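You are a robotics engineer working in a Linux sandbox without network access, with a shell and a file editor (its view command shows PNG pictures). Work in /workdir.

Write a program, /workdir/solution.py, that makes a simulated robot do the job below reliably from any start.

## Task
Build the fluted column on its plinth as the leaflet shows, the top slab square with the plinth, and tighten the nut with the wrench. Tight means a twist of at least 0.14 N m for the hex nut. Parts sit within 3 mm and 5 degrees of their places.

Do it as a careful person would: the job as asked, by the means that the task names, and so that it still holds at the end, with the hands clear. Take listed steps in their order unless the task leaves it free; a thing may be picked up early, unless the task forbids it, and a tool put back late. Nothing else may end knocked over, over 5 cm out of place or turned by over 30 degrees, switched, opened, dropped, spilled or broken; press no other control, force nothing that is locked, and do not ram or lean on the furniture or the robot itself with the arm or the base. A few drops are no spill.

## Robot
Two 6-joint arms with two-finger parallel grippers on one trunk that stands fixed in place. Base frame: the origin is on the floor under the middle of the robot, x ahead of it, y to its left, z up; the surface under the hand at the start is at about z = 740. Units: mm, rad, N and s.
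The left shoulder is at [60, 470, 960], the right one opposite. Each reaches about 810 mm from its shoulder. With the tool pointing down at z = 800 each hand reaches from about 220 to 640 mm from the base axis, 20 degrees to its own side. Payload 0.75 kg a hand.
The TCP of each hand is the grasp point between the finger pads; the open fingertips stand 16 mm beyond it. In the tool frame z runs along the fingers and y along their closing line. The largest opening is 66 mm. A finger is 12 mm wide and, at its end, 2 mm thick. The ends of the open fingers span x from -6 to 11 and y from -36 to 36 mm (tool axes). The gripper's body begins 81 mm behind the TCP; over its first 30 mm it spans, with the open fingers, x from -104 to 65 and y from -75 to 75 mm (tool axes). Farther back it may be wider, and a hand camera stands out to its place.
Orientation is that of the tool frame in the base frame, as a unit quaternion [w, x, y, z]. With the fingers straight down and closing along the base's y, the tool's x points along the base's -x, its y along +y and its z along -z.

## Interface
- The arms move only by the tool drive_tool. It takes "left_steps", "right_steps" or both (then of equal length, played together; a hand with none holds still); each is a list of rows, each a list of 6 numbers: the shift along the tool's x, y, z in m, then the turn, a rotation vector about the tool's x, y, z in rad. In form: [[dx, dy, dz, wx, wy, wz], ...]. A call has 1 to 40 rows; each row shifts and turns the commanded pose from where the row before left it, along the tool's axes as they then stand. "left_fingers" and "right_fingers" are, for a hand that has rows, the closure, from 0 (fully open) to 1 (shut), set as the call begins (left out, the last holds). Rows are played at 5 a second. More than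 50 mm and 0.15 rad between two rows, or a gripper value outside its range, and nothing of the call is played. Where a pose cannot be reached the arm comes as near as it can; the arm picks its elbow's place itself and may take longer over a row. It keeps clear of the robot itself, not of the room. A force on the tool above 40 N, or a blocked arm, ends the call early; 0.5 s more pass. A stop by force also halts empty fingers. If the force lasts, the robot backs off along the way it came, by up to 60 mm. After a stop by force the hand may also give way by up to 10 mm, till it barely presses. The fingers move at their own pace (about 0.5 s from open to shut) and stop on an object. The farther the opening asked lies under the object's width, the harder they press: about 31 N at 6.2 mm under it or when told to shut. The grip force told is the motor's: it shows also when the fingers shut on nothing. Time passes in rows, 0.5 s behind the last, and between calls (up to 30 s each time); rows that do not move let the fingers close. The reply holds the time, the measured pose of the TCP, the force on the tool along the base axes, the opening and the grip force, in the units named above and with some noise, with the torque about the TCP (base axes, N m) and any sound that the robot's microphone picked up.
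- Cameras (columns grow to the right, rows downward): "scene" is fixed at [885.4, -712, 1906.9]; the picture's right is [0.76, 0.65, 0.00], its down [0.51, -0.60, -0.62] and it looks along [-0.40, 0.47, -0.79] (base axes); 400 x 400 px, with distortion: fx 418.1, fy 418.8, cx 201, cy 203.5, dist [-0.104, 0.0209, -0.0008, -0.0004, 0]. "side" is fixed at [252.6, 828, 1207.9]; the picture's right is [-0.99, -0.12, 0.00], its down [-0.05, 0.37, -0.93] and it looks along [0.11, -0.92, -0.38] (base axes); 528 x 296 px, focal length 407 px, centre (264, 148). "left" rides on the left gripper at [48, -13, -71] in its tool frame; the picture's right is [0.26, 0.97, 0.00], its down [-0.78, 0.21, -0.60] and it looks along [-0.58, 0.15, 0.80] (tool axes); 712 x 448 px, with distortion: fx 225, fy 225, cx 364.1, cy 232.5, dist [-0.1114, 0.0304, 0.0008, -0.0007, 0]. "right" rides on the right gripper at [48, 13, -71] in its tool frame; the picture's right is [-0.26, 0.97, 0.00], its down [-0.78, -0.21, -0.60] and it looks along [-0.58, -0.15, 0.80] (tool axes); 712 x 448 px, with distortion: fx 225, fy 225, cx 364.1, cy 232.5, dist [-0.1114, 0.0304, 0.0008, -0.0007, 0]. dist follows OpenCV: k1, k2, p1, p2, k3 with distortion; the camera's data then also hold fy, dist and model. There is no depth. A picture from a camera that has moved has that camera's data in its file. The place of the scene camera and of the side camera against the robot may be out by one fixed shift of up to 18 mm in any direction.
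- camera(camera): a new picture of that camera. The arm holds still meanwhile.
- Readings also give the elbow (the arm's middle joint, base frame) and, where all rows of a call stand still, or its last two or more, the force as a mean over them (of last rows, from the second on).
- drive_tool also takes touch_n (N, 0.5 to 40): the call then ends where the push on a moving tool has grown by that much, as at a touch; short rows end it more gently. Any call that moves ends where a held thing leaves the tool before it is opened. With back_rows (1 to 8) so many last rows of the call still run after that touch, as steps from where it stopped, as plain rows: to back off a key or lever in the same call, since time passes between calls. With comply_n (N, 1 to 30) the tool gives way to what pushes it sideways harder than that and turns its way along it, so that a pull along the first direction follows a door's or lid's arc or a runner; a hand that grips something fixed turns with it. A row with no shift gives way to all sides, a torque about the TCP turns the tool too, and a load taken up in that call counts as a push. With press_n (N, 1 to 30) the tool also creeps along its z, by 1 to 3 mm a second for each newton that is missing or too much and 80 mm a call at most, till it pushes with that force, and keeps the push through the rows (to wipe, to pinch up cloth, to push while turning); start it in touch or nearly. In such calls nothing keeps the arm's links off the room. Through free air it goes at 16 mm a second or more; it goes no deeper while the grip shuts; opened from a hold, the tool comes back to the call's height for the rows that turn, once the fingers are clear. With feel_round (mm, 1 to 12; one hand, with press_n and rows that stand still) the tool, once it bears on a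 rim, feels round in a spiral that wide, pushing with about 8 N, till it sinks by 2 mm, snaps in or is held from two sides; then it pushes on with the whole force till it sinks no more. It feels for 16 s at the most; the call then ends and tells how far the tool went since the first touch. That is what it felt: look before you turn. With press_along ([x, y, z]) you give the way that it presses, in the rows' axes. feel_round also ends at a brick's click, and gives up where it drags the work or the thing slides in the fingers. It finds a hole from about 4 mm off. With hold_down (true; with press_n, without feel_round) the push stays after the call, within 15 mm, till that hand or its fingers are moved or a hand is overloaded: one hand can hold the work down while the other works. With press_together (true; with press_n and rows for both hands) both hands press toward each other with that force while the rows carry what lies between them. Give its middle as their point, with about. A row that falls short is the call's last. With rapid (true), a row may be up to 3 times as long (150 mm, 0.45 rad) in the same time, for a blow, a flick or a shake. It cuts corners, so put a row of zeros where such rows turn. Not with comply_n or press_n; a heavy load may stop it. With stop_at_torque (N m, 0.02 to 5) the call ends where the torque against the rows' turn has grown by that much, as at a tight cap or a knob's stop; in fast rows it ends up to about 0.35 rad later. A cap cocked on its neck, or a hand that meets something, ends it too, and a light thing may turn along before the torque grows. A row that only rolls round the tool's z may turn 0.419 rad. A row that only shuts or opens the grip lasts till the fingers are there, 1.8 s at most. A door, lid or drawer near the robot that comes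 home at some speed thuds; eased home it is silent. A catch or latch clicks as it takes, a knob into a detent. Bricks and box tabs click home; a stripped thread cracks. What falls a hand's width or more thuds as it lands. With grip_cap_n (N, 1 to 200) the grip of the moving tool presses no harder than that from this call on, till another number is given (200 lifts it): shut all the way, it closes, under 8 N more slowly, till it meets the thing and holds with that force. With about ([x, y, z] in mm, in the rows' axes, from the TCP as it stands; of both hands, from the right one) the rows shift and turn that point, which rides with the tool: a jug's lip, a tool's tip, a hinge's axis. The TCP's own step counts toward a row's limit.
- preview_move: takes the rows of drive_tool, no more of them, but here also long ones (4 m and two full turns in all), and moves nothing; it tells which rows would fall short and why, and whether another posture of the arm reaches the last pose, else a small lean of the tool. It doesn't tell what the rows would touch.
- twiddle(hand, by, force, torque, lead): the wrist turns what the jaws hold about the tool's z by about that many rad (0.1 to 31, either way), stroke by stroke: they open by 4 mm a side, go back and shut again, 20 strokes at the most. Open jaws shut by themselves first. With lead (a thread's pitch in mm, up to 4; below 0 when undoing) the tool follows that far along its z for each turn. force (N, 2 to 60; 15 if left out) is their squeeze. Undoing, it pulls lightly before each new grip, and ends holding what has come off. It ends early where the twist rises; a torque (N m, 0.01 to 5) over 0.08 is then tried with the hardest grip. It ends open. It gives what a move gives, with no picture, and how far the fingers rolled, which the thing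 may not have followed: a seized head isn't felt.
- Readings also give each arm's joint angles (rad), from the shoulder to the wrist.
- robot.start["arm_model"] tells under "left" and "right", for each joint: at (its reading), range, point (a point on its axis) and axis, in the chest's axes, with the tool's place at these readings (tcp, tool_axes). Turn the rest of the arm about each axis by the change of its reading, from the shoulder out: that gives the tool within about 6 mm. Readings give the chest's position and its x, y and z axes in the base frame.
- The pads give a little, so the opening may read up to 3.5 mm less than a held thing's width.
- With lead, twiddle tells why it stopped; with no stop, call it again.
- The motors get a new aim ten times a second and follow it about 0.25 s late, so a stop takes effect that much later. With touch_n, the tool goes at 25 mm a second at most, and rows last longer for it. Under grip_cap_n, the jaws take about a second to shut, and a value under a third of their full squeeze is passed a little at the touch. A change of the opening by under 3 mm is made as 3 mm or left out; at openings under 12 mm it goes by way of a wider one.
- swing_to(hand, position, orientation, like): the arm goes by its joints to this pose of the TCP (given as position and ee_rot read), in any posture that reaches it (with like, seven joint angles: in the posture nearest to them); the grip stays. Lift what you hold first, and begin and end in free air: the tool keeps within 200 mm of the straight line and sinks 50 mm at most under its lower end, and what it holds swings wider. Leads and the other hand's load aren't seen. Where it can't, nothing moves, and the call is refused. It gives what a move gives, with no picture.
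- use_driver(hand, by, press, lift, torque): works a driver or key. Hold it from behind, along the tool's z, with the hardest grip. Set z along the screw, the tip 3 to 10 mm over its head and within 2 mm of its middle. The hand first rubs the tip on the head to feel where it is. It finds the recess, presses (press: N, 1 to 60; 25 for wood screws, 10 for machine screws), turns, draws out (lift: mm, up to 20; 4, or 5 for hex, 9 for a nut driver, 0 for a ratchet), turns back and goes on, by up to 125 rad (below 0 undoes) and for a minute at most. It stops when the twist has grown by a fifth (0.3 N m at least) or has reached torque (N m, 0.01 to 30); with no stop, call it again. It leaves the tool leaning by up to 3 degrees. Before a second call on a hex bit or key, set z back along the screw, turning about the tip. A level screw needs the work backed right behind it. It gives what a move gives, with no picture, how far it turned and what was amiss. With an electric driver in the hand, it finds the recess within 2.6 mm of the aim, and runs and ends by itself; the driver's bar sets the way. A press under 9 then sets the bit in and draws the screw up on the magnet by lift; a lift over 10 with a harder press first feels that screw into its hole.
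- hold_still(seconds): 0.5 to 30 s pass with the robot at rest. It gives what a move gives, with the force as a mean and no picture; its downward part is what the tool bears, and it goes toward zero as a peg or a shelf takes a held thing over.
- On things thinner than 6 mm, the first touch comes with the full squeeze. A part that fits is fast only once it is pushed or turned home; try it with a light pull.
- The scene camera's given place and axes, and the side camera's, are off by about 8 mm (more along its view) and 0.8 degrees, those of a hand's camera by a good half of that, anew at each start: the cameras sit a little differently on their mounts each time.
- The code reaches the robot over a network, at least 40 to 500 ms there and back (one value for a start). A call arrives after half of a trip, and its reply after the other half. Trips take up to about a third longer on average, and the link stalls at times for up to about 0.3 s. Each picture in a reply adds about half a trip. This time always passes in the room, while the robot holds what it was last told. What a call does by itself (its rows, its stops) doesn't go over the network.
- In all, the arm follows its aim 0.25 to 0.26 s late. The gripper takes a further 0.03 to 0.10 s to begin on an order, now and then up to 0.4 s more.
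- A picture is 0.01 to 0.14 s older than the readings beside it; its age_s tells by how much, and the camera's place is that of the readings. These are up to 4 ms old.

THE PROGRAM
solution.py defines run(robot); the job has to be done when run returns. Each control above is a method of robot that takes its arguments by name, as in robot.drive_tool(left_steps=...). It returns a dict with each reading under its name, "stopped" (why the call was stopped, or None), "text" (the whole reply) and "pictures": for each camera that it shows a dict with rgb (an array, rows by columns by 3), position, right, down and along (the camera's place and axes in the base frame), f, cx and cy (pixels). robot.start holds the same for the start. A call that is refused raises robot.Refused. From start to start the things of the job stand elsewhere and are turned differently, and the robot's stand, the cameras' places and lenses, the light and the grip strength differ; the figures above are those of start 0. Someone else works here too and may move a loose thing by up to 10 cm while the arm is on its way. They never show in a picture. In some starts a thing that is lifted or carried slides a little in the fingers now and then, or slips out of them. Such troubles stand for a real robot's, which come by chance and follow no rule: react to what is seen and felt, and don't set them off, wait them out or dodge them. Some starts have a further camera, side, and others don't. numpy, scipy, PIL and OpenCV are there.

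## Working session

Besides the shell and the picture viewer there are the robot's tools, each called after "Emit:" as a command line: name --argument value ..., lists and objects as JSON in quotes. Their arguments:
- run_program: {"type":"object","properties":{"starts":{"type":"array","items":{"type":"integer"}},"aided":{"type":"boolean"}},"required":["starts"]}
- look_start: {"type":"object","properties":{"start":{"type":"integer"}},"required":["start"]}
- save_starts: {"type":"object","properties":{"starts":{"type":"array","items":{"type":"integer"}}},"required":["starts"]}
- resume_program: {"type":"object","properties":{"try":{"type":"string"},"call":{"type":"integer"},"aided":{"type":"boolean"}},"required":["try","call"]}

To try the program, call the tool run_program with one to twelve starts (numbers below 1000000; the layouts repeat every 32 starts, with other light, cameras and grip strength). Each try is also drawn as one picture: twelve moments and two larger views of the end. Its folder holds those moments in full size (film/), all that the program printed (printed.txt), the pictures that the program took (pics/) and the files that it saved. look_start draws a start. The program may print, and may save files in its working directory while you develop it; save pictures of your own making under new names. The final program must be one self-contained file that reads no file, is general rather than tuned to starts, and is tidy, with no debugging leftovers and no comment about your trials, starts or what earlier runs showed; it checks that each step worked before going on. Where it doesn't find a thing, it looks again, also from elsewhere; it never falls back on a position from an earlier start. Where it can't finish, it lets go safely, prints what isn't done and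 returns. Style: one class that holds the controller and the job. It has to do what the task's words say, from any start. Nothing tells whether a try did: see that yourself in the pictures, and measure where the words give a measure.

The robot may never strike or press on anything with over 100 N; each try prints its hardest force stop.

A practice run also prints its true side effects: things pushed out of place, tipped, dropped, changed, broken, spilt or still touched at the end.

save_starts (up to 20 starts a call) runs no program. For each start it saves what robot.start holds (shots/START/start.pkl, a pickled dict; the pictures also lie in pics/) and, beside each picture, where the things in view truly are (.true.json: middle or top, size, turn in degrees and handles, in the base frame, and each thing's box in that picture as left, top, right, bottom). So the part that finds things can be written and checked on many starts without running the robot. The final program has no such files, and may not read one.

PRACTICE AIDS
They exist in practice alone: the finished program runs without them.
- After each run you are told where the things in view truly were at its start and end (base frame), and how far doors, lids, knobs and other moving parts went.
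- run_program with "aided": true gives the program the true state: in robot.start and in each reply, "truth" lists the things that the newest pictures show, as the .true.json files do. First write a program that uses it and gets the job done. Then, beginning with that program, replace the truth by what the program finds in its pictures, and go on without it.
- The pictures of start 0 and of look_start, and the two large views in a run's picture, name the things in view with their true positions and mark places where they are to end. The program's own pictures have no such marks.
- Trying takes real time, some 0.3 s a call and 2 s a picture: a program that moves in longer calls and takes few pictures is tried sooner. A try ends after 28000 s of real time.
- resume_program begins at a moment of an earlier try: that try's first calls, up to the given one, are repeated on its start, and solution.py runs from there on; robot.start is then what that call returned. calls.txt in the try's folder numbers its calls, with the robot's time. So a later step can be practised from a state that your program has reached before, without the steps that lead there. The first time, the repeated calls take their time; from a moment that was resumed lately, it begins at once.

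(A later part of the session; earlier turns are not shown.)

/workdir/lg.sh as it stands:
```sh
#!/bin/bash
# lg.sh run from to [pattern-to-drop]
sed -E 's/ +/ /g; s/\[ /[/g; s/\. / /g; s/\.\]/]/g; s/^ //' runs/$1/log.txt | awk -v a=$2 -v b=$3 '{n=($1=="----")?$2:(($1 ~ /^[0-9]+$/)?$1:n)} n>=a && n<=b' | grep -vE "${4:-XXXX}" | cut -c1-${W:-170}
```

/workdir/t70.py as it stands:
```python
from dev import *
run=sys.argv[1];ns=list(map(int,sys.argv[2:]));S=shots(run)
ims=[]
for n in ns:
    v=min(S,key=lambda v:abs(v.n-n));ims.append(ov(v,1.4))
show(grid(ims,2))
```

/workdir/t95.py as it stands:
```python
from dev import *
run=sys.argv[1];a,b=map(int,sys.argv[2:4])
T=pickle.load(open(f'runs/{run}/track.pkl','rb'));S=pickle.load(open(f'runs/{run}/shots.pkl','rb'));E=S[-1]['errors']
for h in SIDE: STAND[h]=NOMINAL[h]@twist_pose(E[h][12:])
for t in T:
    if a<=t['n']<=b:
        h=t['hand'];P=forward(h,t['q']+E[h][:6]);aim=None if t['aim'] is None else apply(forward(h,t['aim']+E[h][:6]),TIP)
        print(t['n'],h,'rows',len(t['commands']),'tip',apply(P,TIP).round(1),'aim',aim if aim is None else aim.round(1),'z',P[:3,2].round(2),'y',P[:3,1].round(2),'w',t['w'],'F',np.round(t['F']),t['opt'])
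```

View /workdir/v/a.png

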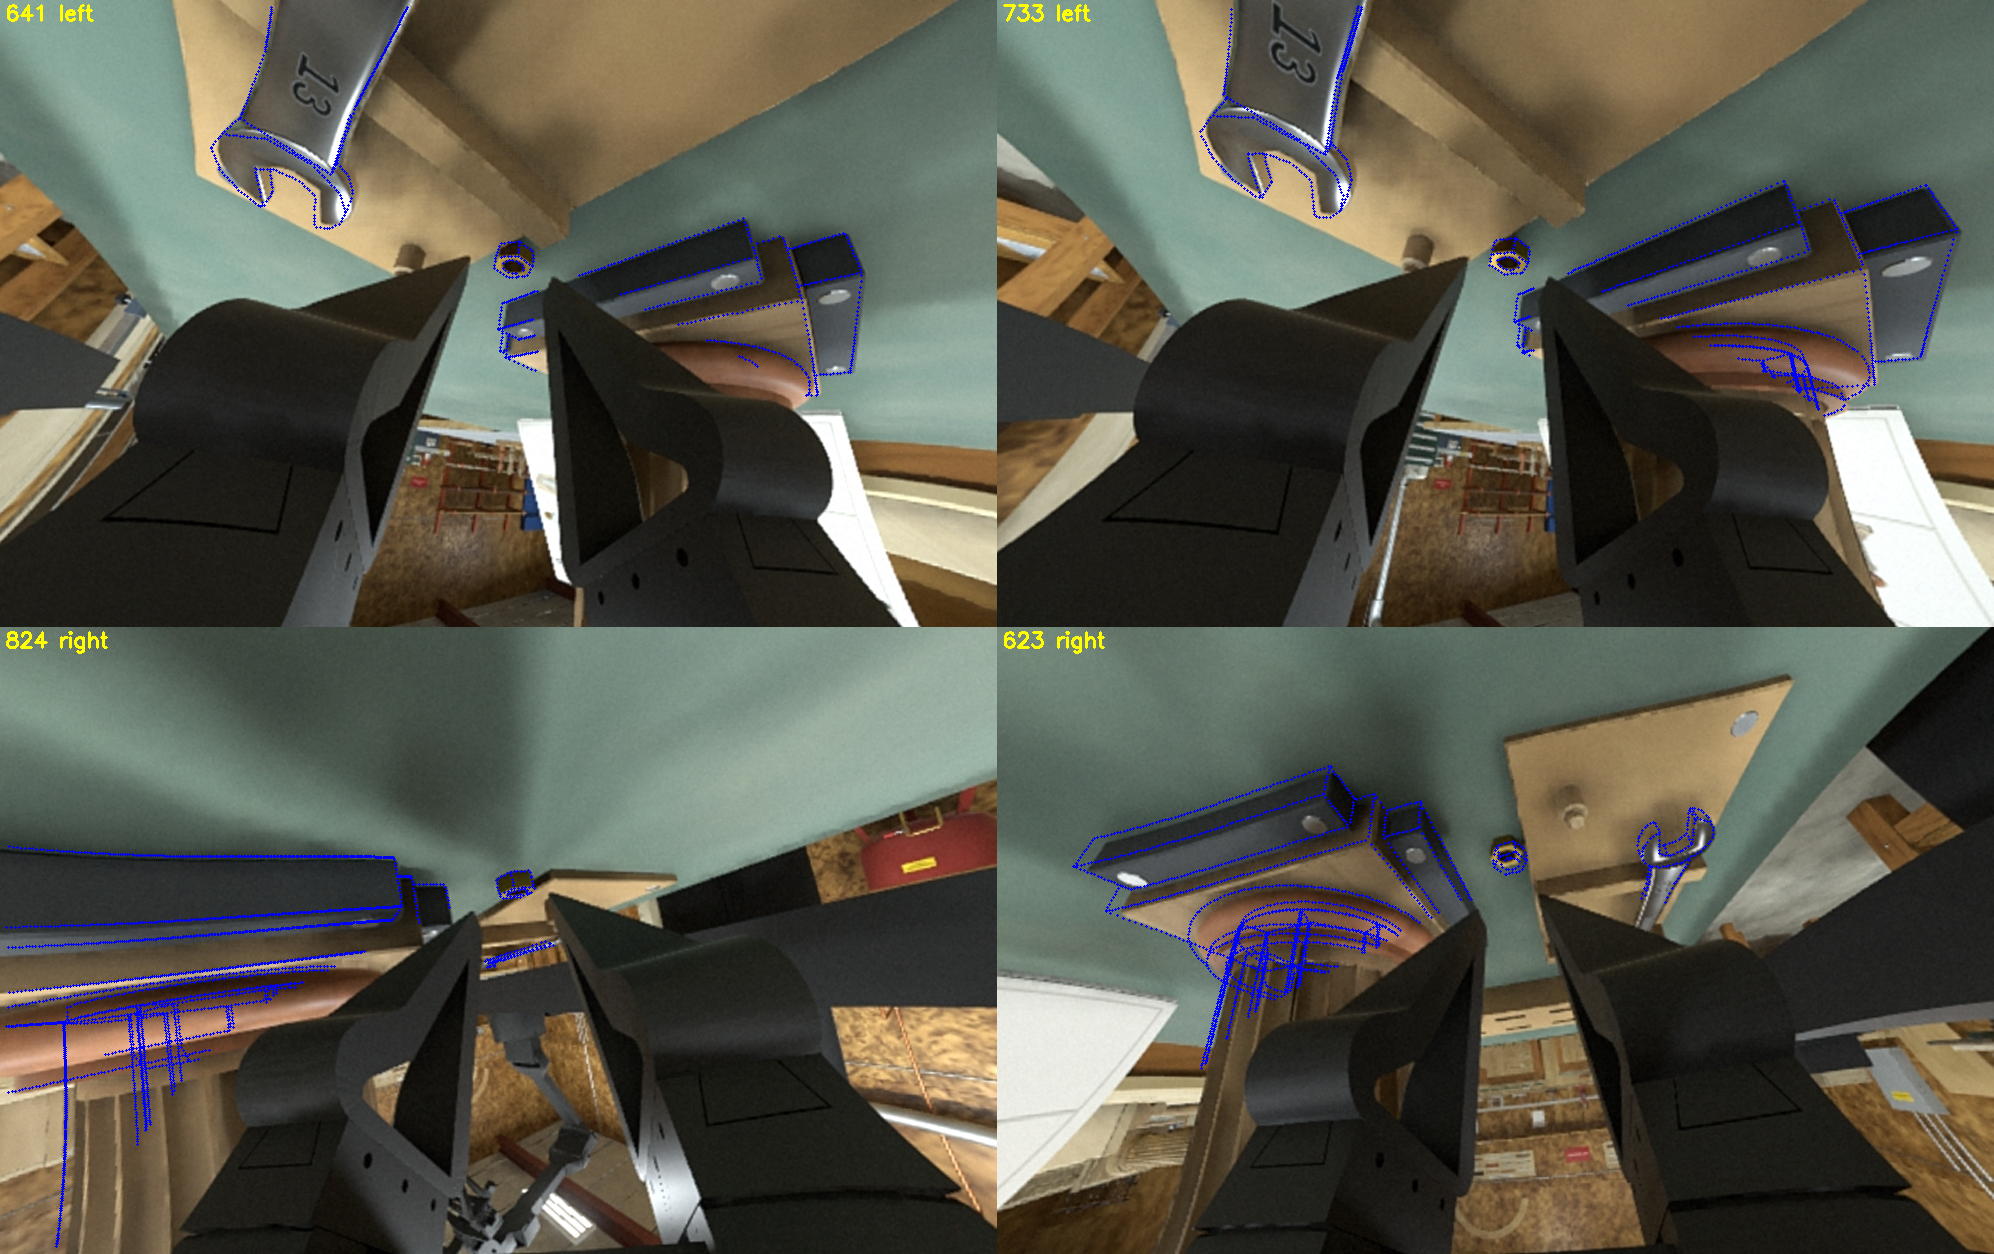

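```bash
cd /workdir && grep -v still_there runs/016_start155/log.txt | sed -E 's/ +/ /g' | cut -c1-150 | awk '/fit the strap/{f=1} f' | head -48; echo; grep -v still_there runs/016_start157/log.txt | sed -E 's/ +/ /g' | cut -c1-190 | head -40
```

```text
---- 435 736s cpu 45 next: ['fit the strap']
 435 736s set_aside [] False
 441 749s check strap score 0.93 n103 moved [-0.9 -0.3 0.1 0. 0. -0.2]
 443 752s check strap score 0.91 n224 moved [ 0. -0. -0.1 0. 0. 0. ]
Looking again, because the strap is not between the fingers.
---- 447 758s cpu 46 next: ['fit the strap'] (in doubt)
 451 768s free_hand left
 452 770s free_hand right
 517 884s take_stock 20 views fitted 13 missing [] | spanne[280, -13, 759] strap[579, 139, 742] nut[333, -96, 747]
 517 884s set_aside [] False
 521 896s check strap score 0.85 n99 moved [ 0.4 -0.5 0.1 0. -0. -0.2]
 523 899s check strap score 0.86 n217 moved [ 0. -0.1 -0.1 0. -0. 0. ]
Looking again, because the strap is not between the fingers.
---- 527 905s cpu 53 next: ['fit the strap'] (in doubt)
 531 913s free_hand left
 532 914s free_hand right
 596 1021s take_stock 20 views fitted 13 missing [] | spanne[280, -13, 759] strap[577, 153, 742] nut[333, -96, 747]
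 596 1021s set_aside [] False
Looking again, because the strap is not where it was expected.
---- 600 1032s cpu 60 next: ['fit the strap'] (in doubt)
 603 1038s free_hand left
 604 1039s free_hand right
 668 1144s take_stock 20 views fitted 13 missing [] | spanne[280, -13, 759] strap[577, 153, 742] nut[332, -97, 747]
 668 1144s set_aside [] False
Looking again, because the strap is not where it was expected.
---- 672 1155s cpu 65 next: ['fit the strap'] (in doubt)
 675 1161s free_hand left
 676 1162s free_hand right
 740 1269s take_stock 20 views fitted 13 missing [] | spanne[280, -13, 759] strap[577, 153, 742] nut[333, -96, 747]
 740 1269s set_aside [] False
Looking again, because the strap is not where it was expected.
---- 744 1281s cpu 72 next: ['fit the strap'] (in doubt)
 747 1287s free_hand left
 748 1288s free_hand right
 812 1396s take_stock 20 views fitted 13 missing [] | spanne[280, -13, 760] strap[577, 153, 742] nut[331, -97, 747]
 812 1396s set_aside [] False
Looking again, because the strap is not where it was expected.
---- 816 1407s cpu 77 next: ['fit the strap'] (in doubt)
 819 1413s free_hand left
 820 1414s free_hand right
 884 1522s take_stock 20 views fitted 13 missing ['nut'] | spanne[280, -13, 759] strap[577, 152, 742]
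 884 1522s set_aside [] False
Looking again, because the strap is not where it was expected.
 891 1539s free_hand left
 892 1540s free_hand right
Not done: fit the strap, fit the nut, run the nut down, tighten the nut.
END calls 892 t 1540 cpu 84 rss 344 left ['fit the strap', 'fit the nut']

/workdir/runs/016_start157
---- 0 0s cpu 1 next: ['fit the base ring'] (in doubt)
 70 114s find_workplace plinth [516.7 38. 741.8] G [ 1.7 -2. 1.8] fixtures [('leaflet', [844.0, -144.0]), ('rack', [488.0, 278.0]), ('tool board', [362.0, 69.0])]
 70 114s take_stock 20 views fitted 1 missing [] | stave[525, 460, 823] stave[657, 102, 824] stave[411, 355, 823] stave[296, 213, 823] stave[589, 159, 824] stave[642, 33, 823] stave[461, 178
 75 138s check base ring score 0.65 n331 moved [ 0.5 -0. -0.2 -0. 0. 1.3]
 77 140s check base ring score 0.61 n682 moved [-0.1 -0.1 0.2 0. 0. 0.5]
 80 146s take base ring right w15.5 lean 30 cost 7.9 width 13.6 at [ 371. -194. 742.]
 84 155s gauge score 0.53 n286 doubt [0.1 0.1 0.3] moved [-0.1 -5.9 1.3 0.5 3.2 4.9] local [-0.5 -0.3 0.7]
 87 160s guide z33.0 calls 3 off [-1. 0.5 6.6 0.2 0.6 -0.5] F[ 1. 1. -5.]
 88 160s gauge score 0.51 n294 doubt [0.1 0.1 0.2] moved [ 0. -0. 0.1 0.1 -0. 0.1] local [-0.4 -0.2 0.5]
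 95 169s guide z30.5 calls 7 off [-0.2 0.1 0.9 0.7 0.3 -0.4] F[-1. -2. 2.]
 96 171s guide z25.2 calls 1 off [ 0.1 -0.5 1. 0.2 0.1 0.1] F[-11. -14. 4.]
 99 176s let_go off [ 0.7 0.4 -1. 0.3 1.2 0.4] TRUE [ 0. -1. 34.] r1.0 az-90 yaw -166.0 tilt 0
Could not fit the base ring this time.
---- 99 176s cpu 20 next: ['fit the base ring']
 99 176s set_aside [] False
Looking again, because there is no way to carry the base ring.
---- 99 176s cpu 20 next: ['fit the base ring'] (in doubt)
 102 186s free_hand right
 103 187s free_hand left
 168 291s take_stock 20 views fitted 2 missing [] | stave[524, 460, 823] stave[642, 33, 823] stave[657, 102, 824] stave[590, 159, 824] stave[296, 214, 822] stave[411, 355, 823] stave[461, 17
 172 310s check stave score 0.59 n225 moved [-0.6 1.1 0.8 0. 0. -0.2]
 174 312s check stave score 0.57 n503 moved [ 0.2 0.3 0.2 0. 0. -0.1]
 179 320s take stave right w9.6 lean -70 cost 5.2 width 8.2 at [641. 32. 743.]
 182 326s gauge score 0.47 n258 doubt [0.3 0.7 0.3] moved [-2.8 -1.1 -0.1 -0.1 1. -4. ] local [1.9 1.4 1.2]
 183 328s guide z50.0 calls 1 off [-0.4 0.4 -1.2 0.1 -0.1 -0.2] F[-12. -7. -0.]
 184 330s guide z50.0 calls 1 off [ 0.1 0.6 -0.1 0.2 -0.1 -0.3] F[-10. -7. 0.]
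 186 333s guide z31.0 calls 2 off [ 0.4 0.4 0.1 -0.2 -0.5 0.2] F[-10. -8. 1.]
 189 337s let_go off [ 0.3 0.6 0.4 -1.3 0.3 1. ] TRUE [-36. -2. 109.] r36.1 az-177 yaw -178.0 tilt 0
---- 189 337s cpu 34 next: ['fit the stave']
 195 349s check stave score 0.65 n116 moved [ 0. 0.9 -0.1 -0. 0. 0.2]
 197 351s check stave score 0.64 n248 moved [-0.1 0. -0.2 -0. 0.1 -0. ]
 200 356s take stave left w9.6 lean -30 cost 2.6 width 8.8 at [318. 299. 741.]
 203 363s gauge score 0.63 n121 doubt [0.2 0.5 0.3] moved [-0.1 0.1 -0.3 -0. 0.1 -0.2] local [-0.1 -0.2 2. ]
 205 366s guide z50.0 calls 2 off [ 1.3 -1. 0.4 -0. -0.2 -0. ] F[-10. 8. -2.]
 210 372s guide z50.0 calls 5 off [-0.5 0.5 -0.5 0.1 -0.2 -0.6] F[ 2. -2. -3.]
 211 375s guide z31.0 calls 1 off [ 1.4 0.2 -0.1 0.1 -0.2 0.1] F[ 1. -0. 2.]
 214 379s let_go off [ 0.2 0.4 1.4 -0.7 0.1 -0.8] TRUE [ 25. 25. 109.] r35.4 az45 yaw 45.0 tilt 0
---- 214 379s cpu 36 next: ['fit the stave']
 218 385s check stave score 0.70 n123 moved [ 0.4 0.9 -0.1 -0. 0. -0.3]
```

```bash
cd /workdir && python3 t95.py 016_start155 440 448 | cut -c1-170; python3 t70.py 016_start155 443 523 600 672;  grep -v still_there runs/016_start157/log.txt | sed -E 's/ +/ /g' | cut -c1-150 | awk 'NR>50' | grep -vE "check|guide" | head -70
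```

```text
440 left rows 24 tip [568.1 123.4 780.2] aim [567.9 123.8 779.8] z [ 0.37 -0.33 -0.87] y [-0.67 -0.74  0.  ] w 63.9 F [-7.  4.  3.] {}
442 left rows 4 tip [576.6 116.8 760.3] aim [576.5 116.8 759.1] z [ 0.37 -0.33 -0.87] y [-0.67 -0.74  0.  ] w 63.9 F [-6.  5.  3.] {}
444 left rows 6 tip [584.6 109.4 743.6] aim [583.2 110.8 743.4] z [ 0.38 -0.34 -0.86] y [-0.67 -0.74 -0.01] w 63.9 F [-8.  6.  3.] {}
445 left rows 1 tip [583.7 110.7 745.2] aim [583.2 110.6 743.4] z [ 0.38 -0.33 -0.87] y [-0.67 -0.74 -0.01] w 63.9 F [ 6. -3. -5.] {}
446 left rows 1 tip [582.4 110.5 743. ] aim [583.3 111.  743.4] z [ 0.37 -0.33 -0.87] y [-0.67 -0.74 -0.  ] w 63.9 F [-7.  6.  2.] {}
447 left rows 0 tip [578.4  97.  748.8] aim None z [ 0.37 -0.34 -0.86] y [-0.68 -0.74  0.  ] w 0.0 F [ 0. -7.  8.] {'left_fingers': 1.0}
448 left rows 10 tip [569.6 122.7 782. ] aim [568.1 123.4 780.2] z [ 0.37 -0.34 -0.87] y [-0.67 -0.74  0.  ] w 0.0 F [ 9. -5. -3.] {}
 313 563s gauge score 0.52 n324 doubt [0.3 0.3 0.4] moved [ 0.4 0.5 -0.9 0.2 -0.2 -0.6] local [-0.4 0.2 0. ]
 321 575s let_go off [-0.3 -0.8 3.2 0.3 -0.1 -0.1] TRUE [ 1. 35. 109.] r35.0 az88 yaw 90.0 tilt 0
---- 321 575s cpu 56 next: ['fit the stave']
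 332 600s take stave left w9.6 lean -30 cost 3.4 width 8.8 at [461. 178. 743.]
 335 606s gauge score 0.56 n160 doubt [0.2 0.5 0.4] moved [-0.9 -0. -0.1 0.1 0.3 0.2] local [-1. -1. 0.4]
 350 626s let_go off [ 0. -0.5 2.6 0.6 0.2 1.6] TRUE [-25. -26. 109.] r36.1 az-134 yaw -134.0 tilt 0
---- 350 626s cpu 58 next: ['fit the stave']
 360 644s take stave left w9.6 lean -60 cost 5.4 width 8.5 at [525. 461. 742.]
 364 654s gauge score 0.60 n142 doubt [0.4 0.8 0.2] moved [ 0.3 0.2 0. 0. 0. -0.5] local [1.8 1.6 1.6]
Looking again, because the stave did not stay where it was put.
---- 378 674s cpu 60 next: ['fit the stave'] (in doubt)
 381 680s free_hand left
 382 681s free_hand right
 446 785s take_stock 20 views fitted 6 missing [] | stave[658, 102, 824] stave[410, 355, 823] flared[594, -131, 750] neck r[380, -361, 745] top sl[542
 459 822s take stave left w28.8 lean -40 cost 7.0 width 27.5 at [411. 356. 743.]
 462 831s gauge score 0.54 n167 doubt [0.7 0.2 0.2] moved [0.4 0.9 0.5 0.4 0. 0.7] local [-0.8 0.7 1.3]
Looking again, because the stave did not stay where it was put.
---- 480 855s cpu 80 next: ['fit the stave'] (in doubt)
 483 861s free_hand left
 484 862s free_hand right
 548 966s take_stock 20 views fitted 6 missing [] | stave[658, 102, 824] flared[594, -134, 751] neck r[380, -361, 746] top sl[542, -369, 749] spanne[3
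 557 996s take stave left w9.6 lean -50 cost 7.2 width 8.5 at [657. 103. 743.]
 560 1001s gauge score 0.74 n163 doubt [0.2 0.7 0.3] moved [-0.7 0.4 0. 0.1 0.2 2.4] local [-0.8 -0.7 0.5]
 575 1021s let_go off [-0.4 -0.3 -0.2 0.5 0.2 -3.6] TRUE [ 1. -36. 109.] r36.0 az-88 yaw -90.0 tilt 0
---- 575 1021s cpu 97 next: ['fit the stave']
 587 1050s take stave left w31.2 lean -30 cost 14.1 width 28.9 at [618. 162. 750.]
 590 1059s gauge score 0.70 n126 doubt [0.4 0.2 0.5] moved [-0.2 0.6 -0.8 -0.2 1.8 -5.1] local [0. 0. 0.]
 595 1068s let_go off [-2.4 -1.6 -1.5 0. 0.1 -4.8] TRUE [-107. 487. 6.] r498.6 az102 yaw 8.0 tilt 90
 604 1087s take stave left w31.2 lean -20 cost 11.4 width 28.6 at [422. 446. 749.]
 607 1094s gauge score 0.71 n263 doubt [0.4 0.2 0.4] moved [ 2.2 -1.1 -0.6 0. 0.2 7.2] local [0. 0. 0.]
 614 1105s let_go off [-0.2 0.2 -0.7 -0.2 -1.1 0.5] TRUE [-20. 442. 81.] r442.5 az93 yaw 31.0 tilt 0
 625 1125s take stave left w9.6 lean -60 cost 5.2 width 8.5 at [501. 480. 742.]
 628 1131s gauge score 0.62 n148 doubt [0.3 0.8 0.3] moved [ 1. 0.2 0.4 0. -0.3 -1.4] local [0.4 0.5 0.3]
 636 1143s let_go off [-0.6 0.1 0.3 -0.2 -0.3 1.8] TRUE [ 35. 2. 109.] r35.1 az3 yaw 0.0 tilt 0
---- 636 1143s cpu 110 next: ['fit the stave']
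 648 1165s take stave right w31.2 lean -40 cost 15.1 width 30.3 at [581. -1. 780.]
 651 1173s gauge score 0.76 n211 doubt [0.3 0.3 0.2] moved [-0.1 0.2 -0.7 0.2 -0.1 -0.4] local [-0.1 -0.7 1. ]
 659 1185s let_go off [-2. -0.8 0.7 -0.1 0.7 0.6] TRUE [ -60. -276. 81.] r282.4 az-102 yaw -179.0 tilt 0
 672 1204s take stave right w9.6 lean -40 cost 4.2 width 8.5 at [ 457. -240. 744.]
 675 1212s gauge score 0.67 n151 doubt [0.2 0.7 0.4] moved [ 1. -0.3 -0.2 -0. -0.4 -2.1] local [-0.7 -0.3 2.2]
 688 1230s let_go off [-0.9 0.7 3.8 -1.3 0.2 -2.3] TRUE [-25. 25. 109.] r35.4 az135 yaw 134.0 tilt 0
---- 688 1230s cpu 113 next: ['fit the stave']
 688 1230s set_aside [] False
Looking again, because there is no way to carry the stave.
---- 688 1230s cpu 125 next: ['fit the stave'] (in doubt)
 691 1248s free_hand right
 692 1250s free_hand left
 756 1354s take_stock 20 views fitted 9 missing [] | flared[594, -133, 750] top sl[542, -369, 749] neck r[380, -361, 746] spanne[335, 89, 761] strap[4
 756 1354s set_aside [] False
Looking again, because there is no way to carry the stave.
---- 756 1354s cpu 151 next: ['fit the stave'] (in doubt)
 757 1381s free_hand right
 758 1382s free_hand left
 822 1484s take_stock 20 views fitted 9 missing [] | flared[594, -133, 750] neck r[380, -361, 746] top sl[542, -369, 749] spanne[335, 90, 761] strap[4
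 822 1484s set_aside [] False
Looking again, because there is no way to carry the stave.
---- 822 1484s cpu 174 next: ['fit the stave'] (in doubt)
 823 1506s free_hand right
 824 1507s free_hand left
 888 1610s take_stock 20 views fitted 9 missing [] | flared[594, -134, 750] top sl[542, -369, 749] neck r[380, -361, 746] spanne[336, 89, 761] strap[4
 888 1610s set_aside [] False
Looking again, because there is no way to carry the stave.
---- 888 1610s cpu 197 next: ['fit the stave'] (in doubt)
 889 1633s free_hand right
 890 1634s free_hand left
 954 1739s take_stock 20 views fitted 9 missing [] | flared[594, -133, 751] neck r[380, -361, 745] top sl[542, -369, 748] spanne[336, 89, 761] strap[4
 954 1739s set_aside [] False
Looking again, because there is no way to carry the stave.
---- 954 1739s cpu 219 next: ['fit the stave'] (in doubt)
 955 1762s free_hand right
```

View /workdir/v/a.png

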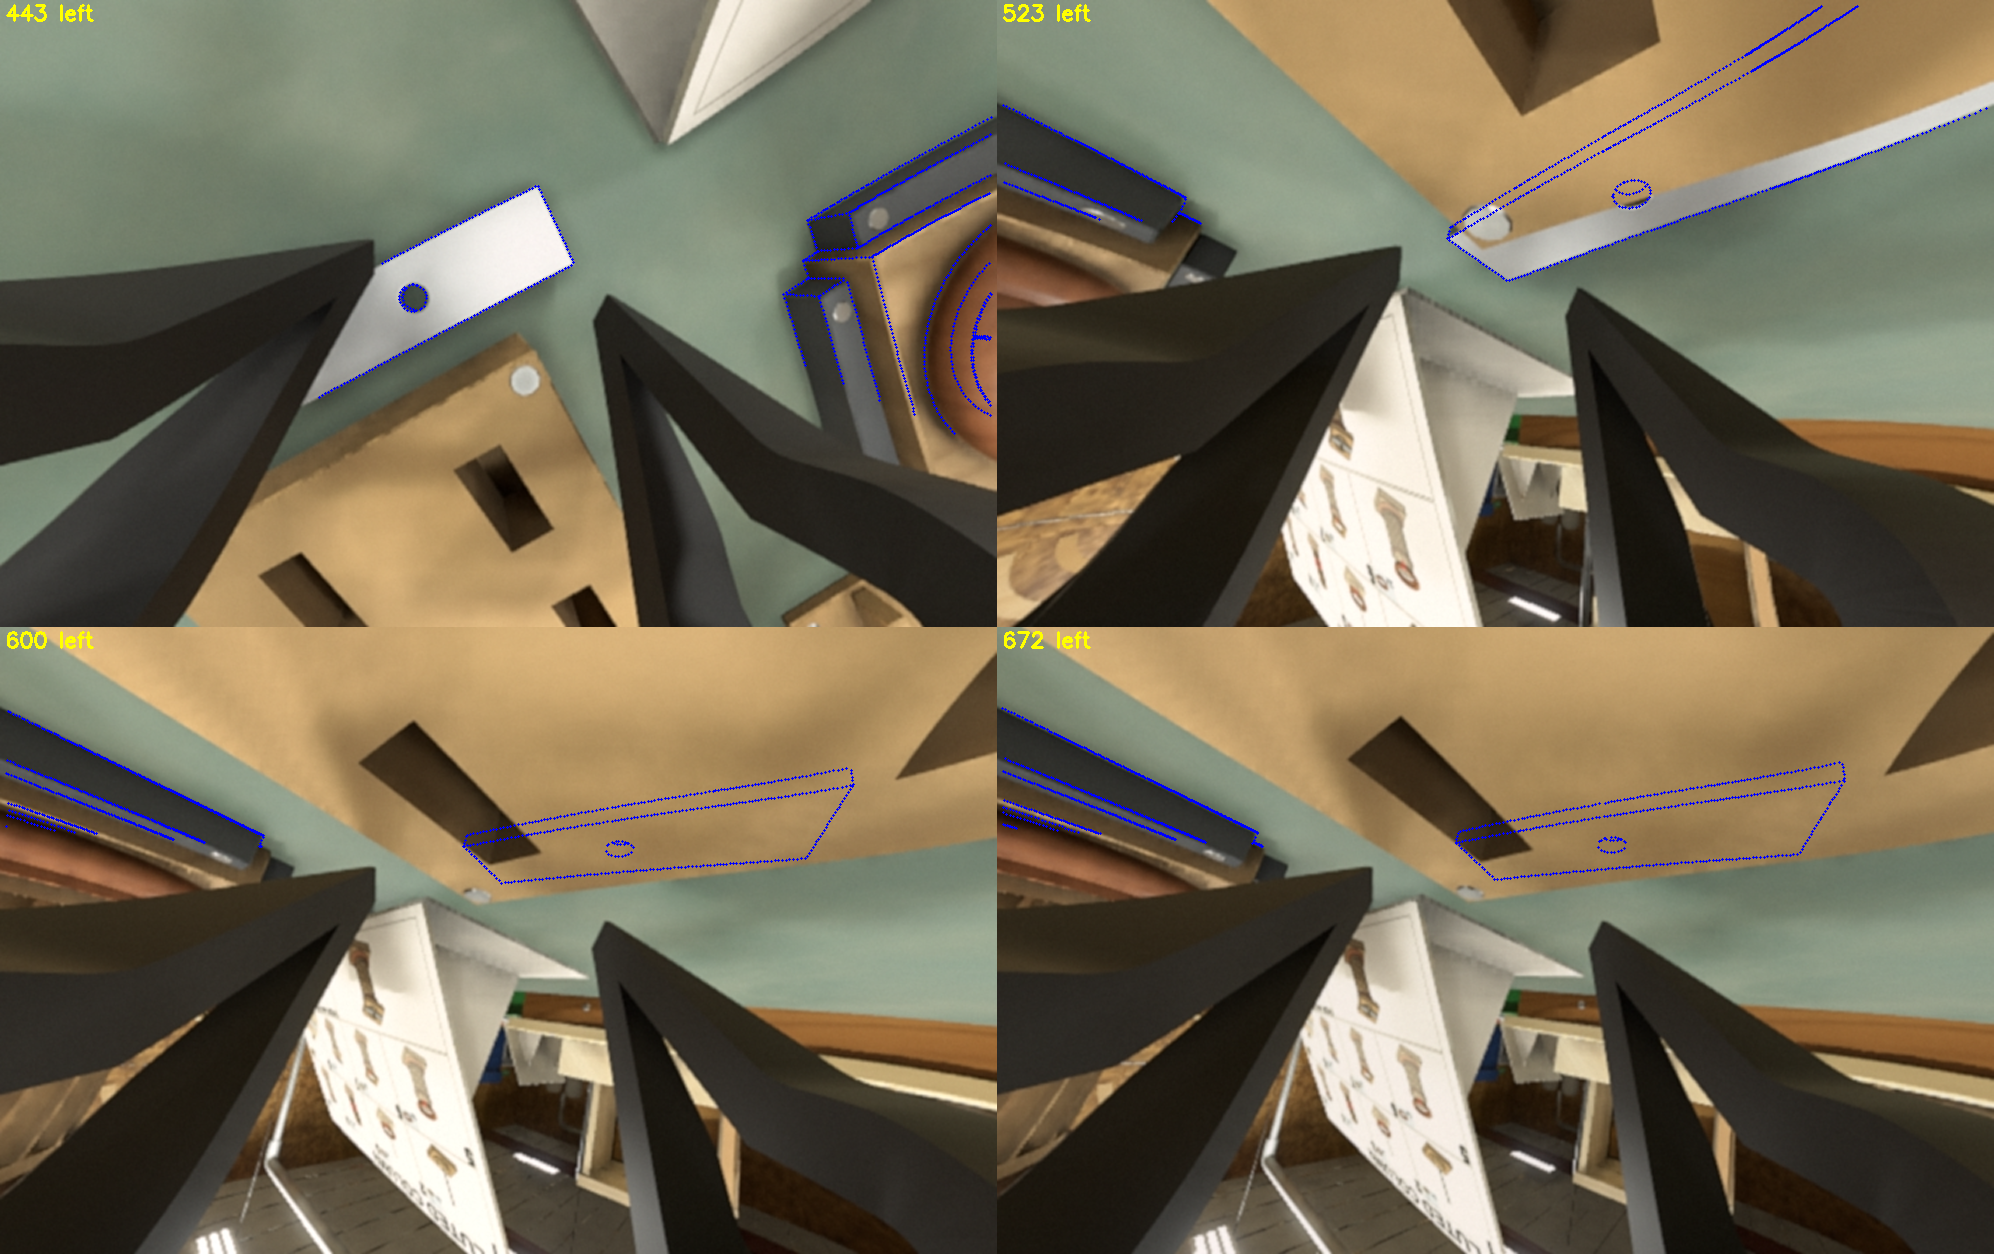

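```bash
cd /workdir && ./lg.sh 016_start157 360 378 still_there;  ./lg.sh 016_start157 459 480 still_there; grep -n "Could not fit the stave" -B7 runs/016_start155/log.txt | sed -E 's/ +/ /g' | cut -c1-150; grep -nE "Looking again|Could not" runs/016_start139/log.txt | cut -c1-130; python3 t70.py 016_start157 364 378 462 480
```

```text
360 644s take stave left w9.6 lean -60 cost 5.4 width 8.5 at [525 461 742]
364 654s gauge score 0.60 n142 doubt [0.4 0.8 0.2] moved [0.3 0.2 0 0 0 -0.5] local [1.8 1.6 1.6]
366 658s guide z50.0 calls 2 off [0.1 0.3 0.4 0.1 -0.1 -0.3] F[-10 4 0]
370 662s guide z50.0 calls 4 off [0.4 -0.8 0.1 -0 -0.3 0 ] F[10 -5 -3]
375 669s guide z38.0 calls 5 off [1.8 -1.4 4.2 -0.7 -0.3 -0.3] F[2 -0 9]
Looking again, because the stave did not stay where it was put.
---- 378 674s cpu 60 next: ['fit the stave'] (in doubt)
459 822s take stave left w28.8 lean -40 cost 7.0 width 27.5 at [411 356 743]
462 831s gauge score 0.54 n167 doubt [0.7 0.2 0.2] moved [0.4 0.9 0.5 0.4 0 0.7] local [-0.8 0.7 1.3]
466 837s guide z50.0 calls 4 off [-1.3 -1.2 -2.4 -0.1 0.5 -0 ] F[6 -4 -3]
472 844s guide z50.0 calls 6 off [-0.1 -0.5 1.3 0.1 -0.3 -0.6] F[-1 1 2]
477 851s guide z31.0 calls 5 off [6.1 0.3 13.6 0.2 -1.6 0.4] F[2 -1 13]
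Looking again, because the stave did not stay where it was put.
---- 480 855s cpu 80 next: ['fit the stave'] (in doubt)
70- 253 432s check stave score 0.62 n315 moved [ 0.1 -0.8 0.2 -0. -0. 1.6]
71- 257 439s take stave right w9.6 lean -50 cost 4.6 width 8.4 at [479. 69. 740.]
72- 260 445s gauge score 0.70 n135 doubt [0.3 0.8 0.3] moved [-0.7 0.1 0. 0. 0.2 0.9] local [ 0.6 -2.6 1.7]
73- 263 450s guide z50.0 calls 3 off [-0.5 -0.3 -1.2 -0.2 0.1 -0.2] F[ 7. 3. -3.]
74- 265 452s guide z50.0 calls 2 off [-0.3 0.1 0.7 -0.1 -0.4 0.2] F[ 9. 5. -2.]
75- 270 459s guide z38.0 calls 5 off [ 0.7 1.8 4.5 0.4 -0.3 -0.5] F[9. 5. 0.]
76- 273 463s let_go off [ 0.3 1.6 15.2 0.8 -1.2 -0.1] TRUE [ 35. 0. 125.] r35.0 az0 yaw -2.0 tilt 3
77:Could not fit the stave this time.
--
89- 311 529s check stave score 0.75 n302 moved [ 0.1 0.2 0.1 0. 0. -0.2]
90- 315 535s take stave left w28.8 lean -40 cost 7.6 width 27.9 at [418. 278. 740.]
91- 318 541s gauge score 0.59 n157 doubt [0.5 0.3 0.2] moved [-0.5 -1.3 0. -0.7 0.1 -0. ] local [-1.6 0.1 0. ]
92- 321 545s guide z50.0 calls 3 off [-0.8 -0.4 -0.9 0.2 -0. -0.2] F[-6. 8. 0.]
93- 328 553s guide z50.0 calls 7 off [ 1.4 0.7 -0.9 -0.2 -0.4 -0. ] F[ 7. -10. -0.]
94- 333 560s guide z38.0 calls 5 off [-4.1 -0.1 6. -0.1 0.9 -0.2] F[ 1. -3. 9.]
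95- 336 564s let_go off [-3. -0.5 17.1 -0.3 1. -0.7] TRUE [-26. 25. 125.] r36.1 az136 yaw 134.0 tilt 2
96:Could not fit the stave this time.
3:Looking again, because the plinth is not to be seen.
16:Looking again, because the left arm was stopped: stopped in row 1 (left hand): the held thing left the tool; the commanded pose
83:Looking again, because the stave is not where it was expected.
128:Looking again, because the left arm was stopped: stopped in row 3 (left hand): the held thing left the tool; the commanded pos
143:Looking again, because the left arm was stopped: stopped in row 3 (left hand): the held thing left the tool; the commanded pos
162:Looking again, because the stave is not where it was expected.
196:Looking again, because the right arm was stopped: stopped in row 7 (right hand): the held thing left the tool; the commanded p
```

View /workdir/v/a.png

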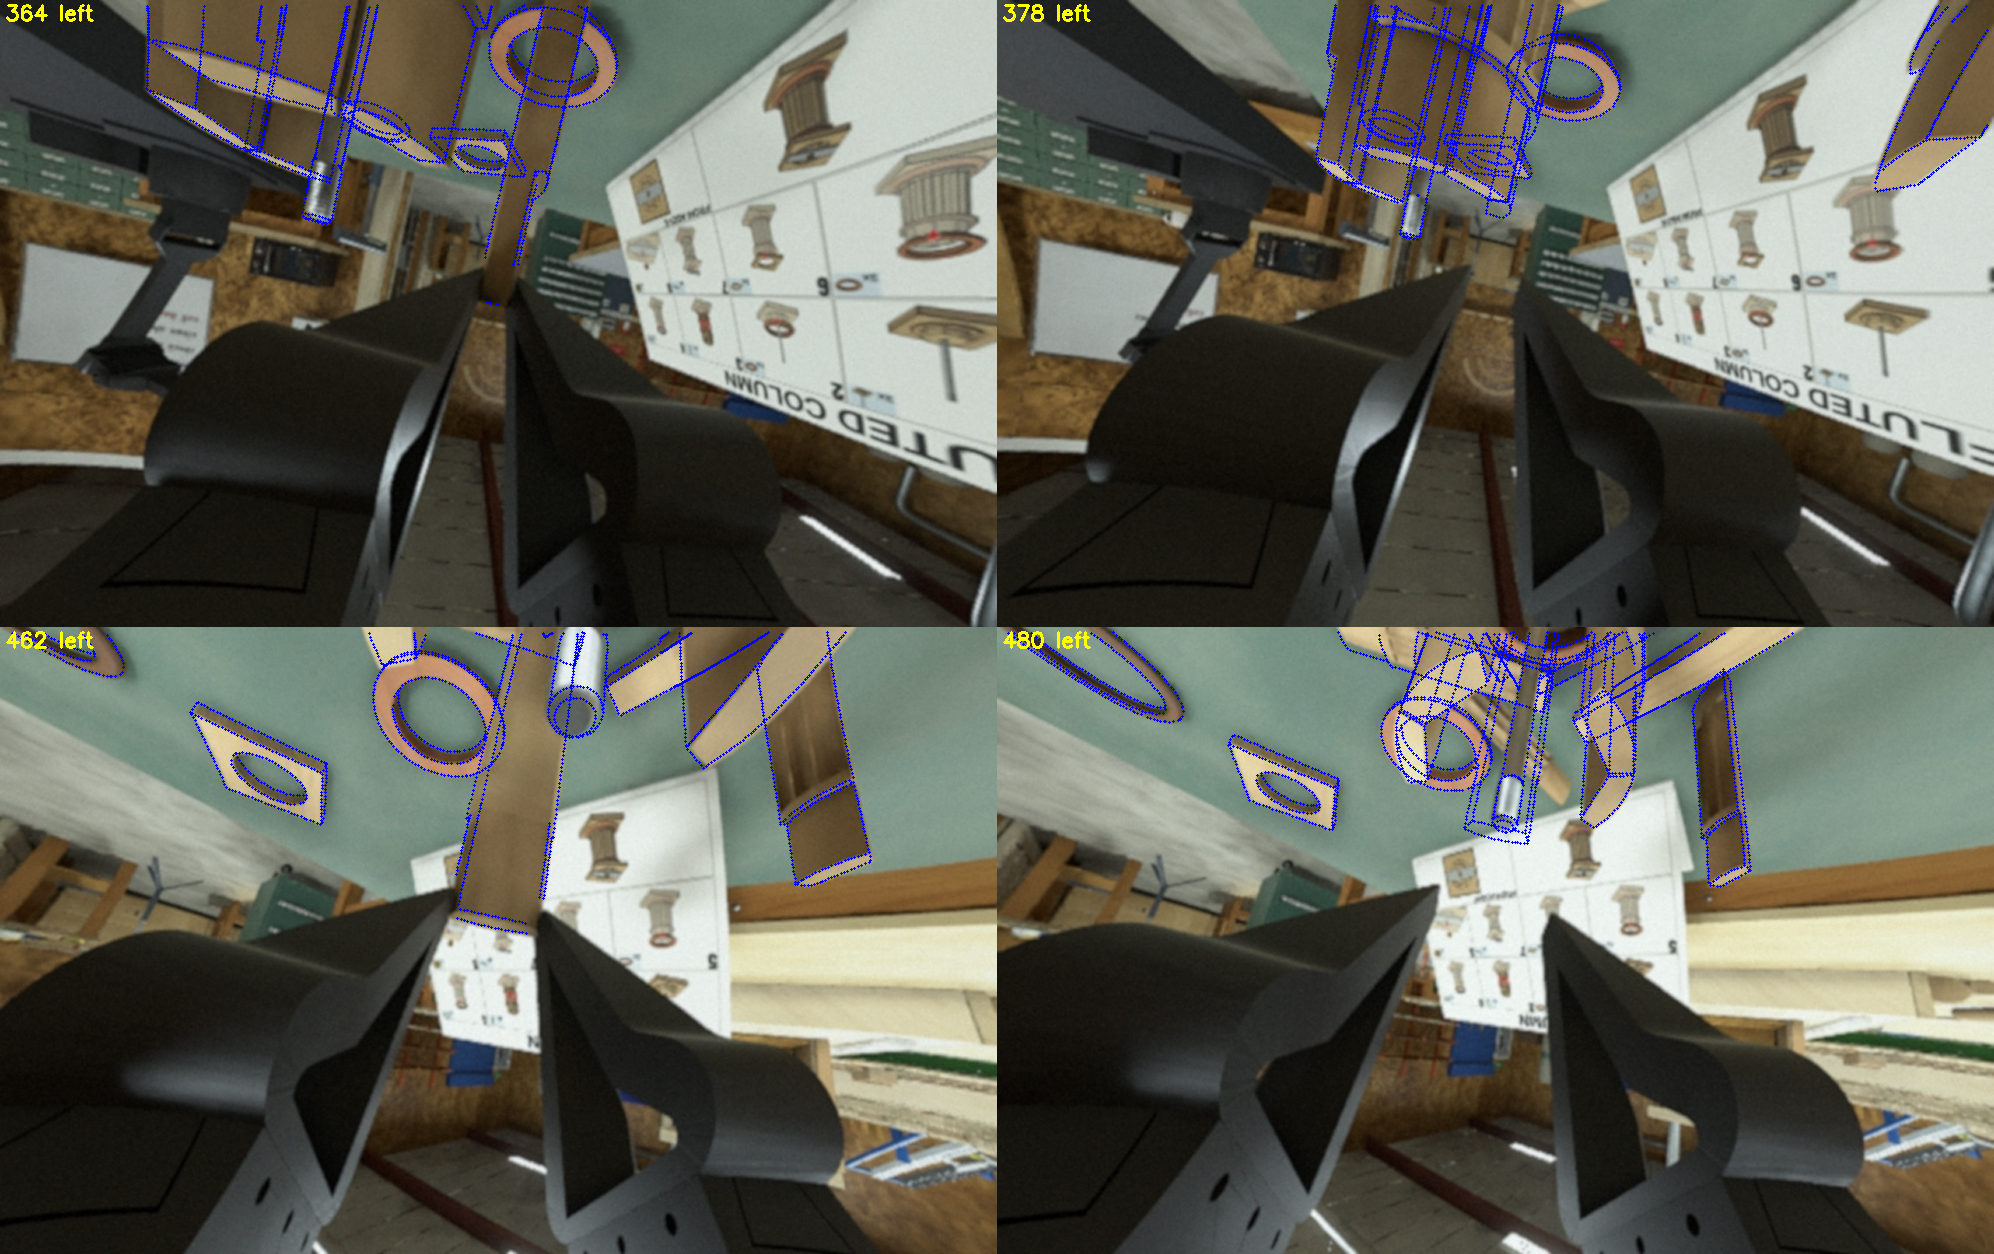

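```bash
cd /workdir && grep -hB3 "left the tool" runs/016_start*/log.txt runs/015_start*/log.txt | grep -E "take|!!" | sed -E 's/ +/ /g' | cut -c1-110; echo; grep -nE "Looking again" -B4 runs/016_start139/log.txt | grep -v still_there | sed -E 's/ +/ /g' | cut -c1-150 | sed -n '1,4p;10,14p;26,31p'; grep -c " take " runs/016_start139/log.txt; grep " take " runs/016_start139/log.txt | sed -E 's/ +/ /g' | cut -c1-90 | head -22
```

```text
 !! call 1111 drive_tool stopped in row 2 (right hand): the held thing left the tool; the commanded pose is no
 !! call 686 drive_tool stopped in row 10 (left hand): the held thing left the tool; the commanded pose is now
 !! call 702 drive_tool stopped in row 5 (left hand): the held thing left the tool; the commanded pose is now 
 !! call 711 drive_tool stopped in row 5 (left hand): the held thing left the tool; the commanded pose is now 
 361 613s take neck ring right w10.0 lean -40 cost 3.9 width 9.9 at [ 331. -333. 739.]
 !! call 363 drive_tool stopped in row 1 (right hand): the held thing left the tool; the commanded pose is now
 !! call 883 drive_tool stopped in row 6 (left hand): the held thing left the tool; the commanded pose is now 
 !! call 1149 drive_tool stopped in row 19 (left hand): the held thing left the tool; the commanded pose is no
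 !! call 721 drive_tool stopped in row 15 (left hand): the held thing left the tool; the commanded pose is now
 149 302s take stave left w31.2 lean -20 cost 7.5 width 29.8 at [ 321. -154. 774.]
 !! call 163 drive_tool stopped in row 1 (left hand): the held thing left the tool; the commanded pose is now 
 !! call 572 drive_tool stopped in row 3 (left hand): the held thing left the tool; the commanded pose is now 
 643 1315s take_stock 20 views fitted 9 missing [] | flared[464, -185, 748] top sl[491, -387, 747] neck r[304,
 !! call 653 drive_tool stopped in row 3 (left hand): the held thing left the tool; the commanded pose is now 
 887 1817s take flared ring right w15.7 lean -40 cost 3.3 width 14.9 at [ 465. -186. 740.]
 !! call 889 drive_tool stopped in row 7 (right hand): the held thing left the tool; the commanded pose is now
 !! call 1165 drive_tool stopped in row 7 (right hand): the held thing left the tool; the commanded pose is no
 !! call 366 drive_tool stopped in row 2 (left hand): the held thing left the tool; the commanded pose is now 
 !! call 863 drive_tool stopped in row 10 (left hand): the held thing left the tool; the commanded pose is now
 !! call 883 drive_tool stopped in row 2 (left hand): the held thing left the tool; the commanded pose is now 
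 !! call 972 drive_tool stopped in row 4 (left hand): the held thing left the tool; the commanded pose is now 
 !! call 987 drive_tool stopped in row 3 (left hand): the held thing left the tool; the commanded pose is now 
 !! call 994 drive_tool stopped in row 6 (left hand): the held thing left the tool; the commanded pose is now 
 !! call 223 drive_tool stopped in row 5 (left hand): the held thing left the tool; the commanded pose is now 
 339 512s take flared ring right w15.7 lean -20 cost 2.6 width 14.0 at [ 513. -245. 739.]
 !! call 341 drive_tool stopped in row 5 (right hand): the held thing left the tool; the commanded pose is now
 !! call 470 drive_tool stopped in row 5 (right hand): the held thing left the tool; the commanded pose is now
 551 844s take strap right w28.0 lean -10 cost 3.2 width 27.7 at [ 365. -299. 739.]
 !! call 553 drive_tool stopped in row 5 (right hand): the held thing left the tool; the commanded pose is now
 507 816s take stave left w28.8 lean -80 cost 12.0 width 27.8 at [782. 206. 741.]
 !! call 509 drive_tool stopped in row 12 (left hand): the held thing left the tool; the commanded pose is now
 465 744s take stave left w28.8 lean -40 cost 8.7 width 27.8 at [607. 195. 740.]
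 !! call 467 drive_tool stopped in row 15 (left hand): the held thing left the tool; the commanded pose is now
 520 1022s take strap right w28.0 lean -20 cost 3.0 width 27.5 at [ 545. -511. 740.]
 !! call 522 drive_tool stopped in row 5 (right hand): the held thing left the tool; the commanded pose is now
 !! call 820 drive_tool stopped in row 7 (left hand): the held thing left the tool; the commanded pose is now 

1-/workdir/runs/016_start139
2----- 0 0s cpu 1 next: ['fit the base ring'] (in doubt)
3:Looking again, because the plinth is not to be seen.
--
--
79- 390 805s gauge score 0.53 n407 doubt [0.4 0.3 0.6] moved [-0.6 0.7 -0. 0. -0.2 -2.6] local [0. 0. 0.]
80- 392 809s guide z5.9 calls 2 off [-0.5 1.1 -0.3 0.5 0.1 -0.1] F[-4. 3. 3.]
81- 393 811s guide z-0.1 calls 1 off [ 0.7 0.9 1.7 -0.1 -0.2 0.3] F[-4. 3. 8.]
82- 396 816s let_go off [ 1.6 -0.3 1.6 -0.3 -1.9 1.3] TRUE [-48. 396. 81.] r398.9 az97 yaw 51.0 tilt 0
142- !! call 653 drive_tool stopped in row 3 (left hand): the held thing left the tool; the commanded pose is now the measured one []
143:Looking again, because the left arm was stopped: stopped in row 3 (left hand): the held thing left the tool; the commanded pose is now the measure
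--
158- 741 1529s gauge score 0.60 n178 doubt [0.4 0.2 0.5] moved [-0. -0.9 0.2 -0.4 0.1 -1.3] local [0. 0. 0.]
159- 744 1535s guide z6.0 calls 3 off [-0.2 0.4 -1.9 -0.3 -0.2 -0.1] F[-3. 8. 4.]
160- 745 1537s guide z-0.0 calls 1 off [-1.6 -0.5 2.9 0.2 0.4 0.2] F[-5. 6. 7.]
20
 149 302s take stave left w31.2 lean -20 cost 7.5 width 29.8 at [ 321. -154. 774.]
 249 522s take base ring right w15.5 lean -30 cost 5.2 width 13.3 at [ 291. -156. 739.]
 276 575s take stave left w9.6 lean -30 cost 2.4 width 8.6 at [280. 234. 740.]
 299 618s take stave left w9.6 lean -20 cost 2.7 width 8.6 at [332. 379. 741.]
 324 664s take stave left w9.6 lean -30 cost 2.6 width 8.6 at [417. 428. 740.]
 346 706s take stave left w9.6 lean -30 cost 2.7 width 8.5 at [641. 361. 740.]
 364 745s take stave left w9.6 lean -40 cost 4.3 width 8.5 at [438. 163. 740.]
 386 794s take stave left w31.2 lean -30 cost 10.8 width 28.0 at [588. 100. 740.]
 477 989s take stave left w9.6 lean -40 cost 5.4 width 8.5 at [413. 437. 739.]
 504 1046s take stave left w31.2 lean -10 cost 11.6 width 30.1 at [353. 142. 748.]
 522 1086s take stave left w31.2 lean -30 cost 11.0 width 30.1 at [368. 603. 747.]
 540 1121s take stave left w9.6 lean 10 cost 4.8 width 8.6 at [409. 434. 742.]
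 737 1518s take stave left w31.2 lean 0 cost 15.6 width 28.3 at [501. 390. 741.]
 831 1713s take stave right w9.6 lean -30 cost 6.5 width 8.6 at [ 318. -146. 740.]
 860 1763s take neck ring right w10.0 lean -30 cost 3.9 width 9.0 at [ 305. -332. 739.]
 887 1817s take flared ring right w15.7 lean -40 cost 3.3 width 14.9 at [ 465. -186. 740.]
 968 1977s take flared ring right w15.7 lean -40 cost 3.8 width 13.9 at [ 433. -173. 740.]
 998 2038s take top slab right w17.9 lean -40 cost 3.3 width 17.4 at [ 492. -389. 740.]
1021 2085s take strap right w57.4 lean -50 cost 17.6 width 27.5 at [582. -39. 740.]
1034 2108s take strap right w28.0 lean -50 cost 3.6 width 27.0 at [ 534. -121. 740.]
```

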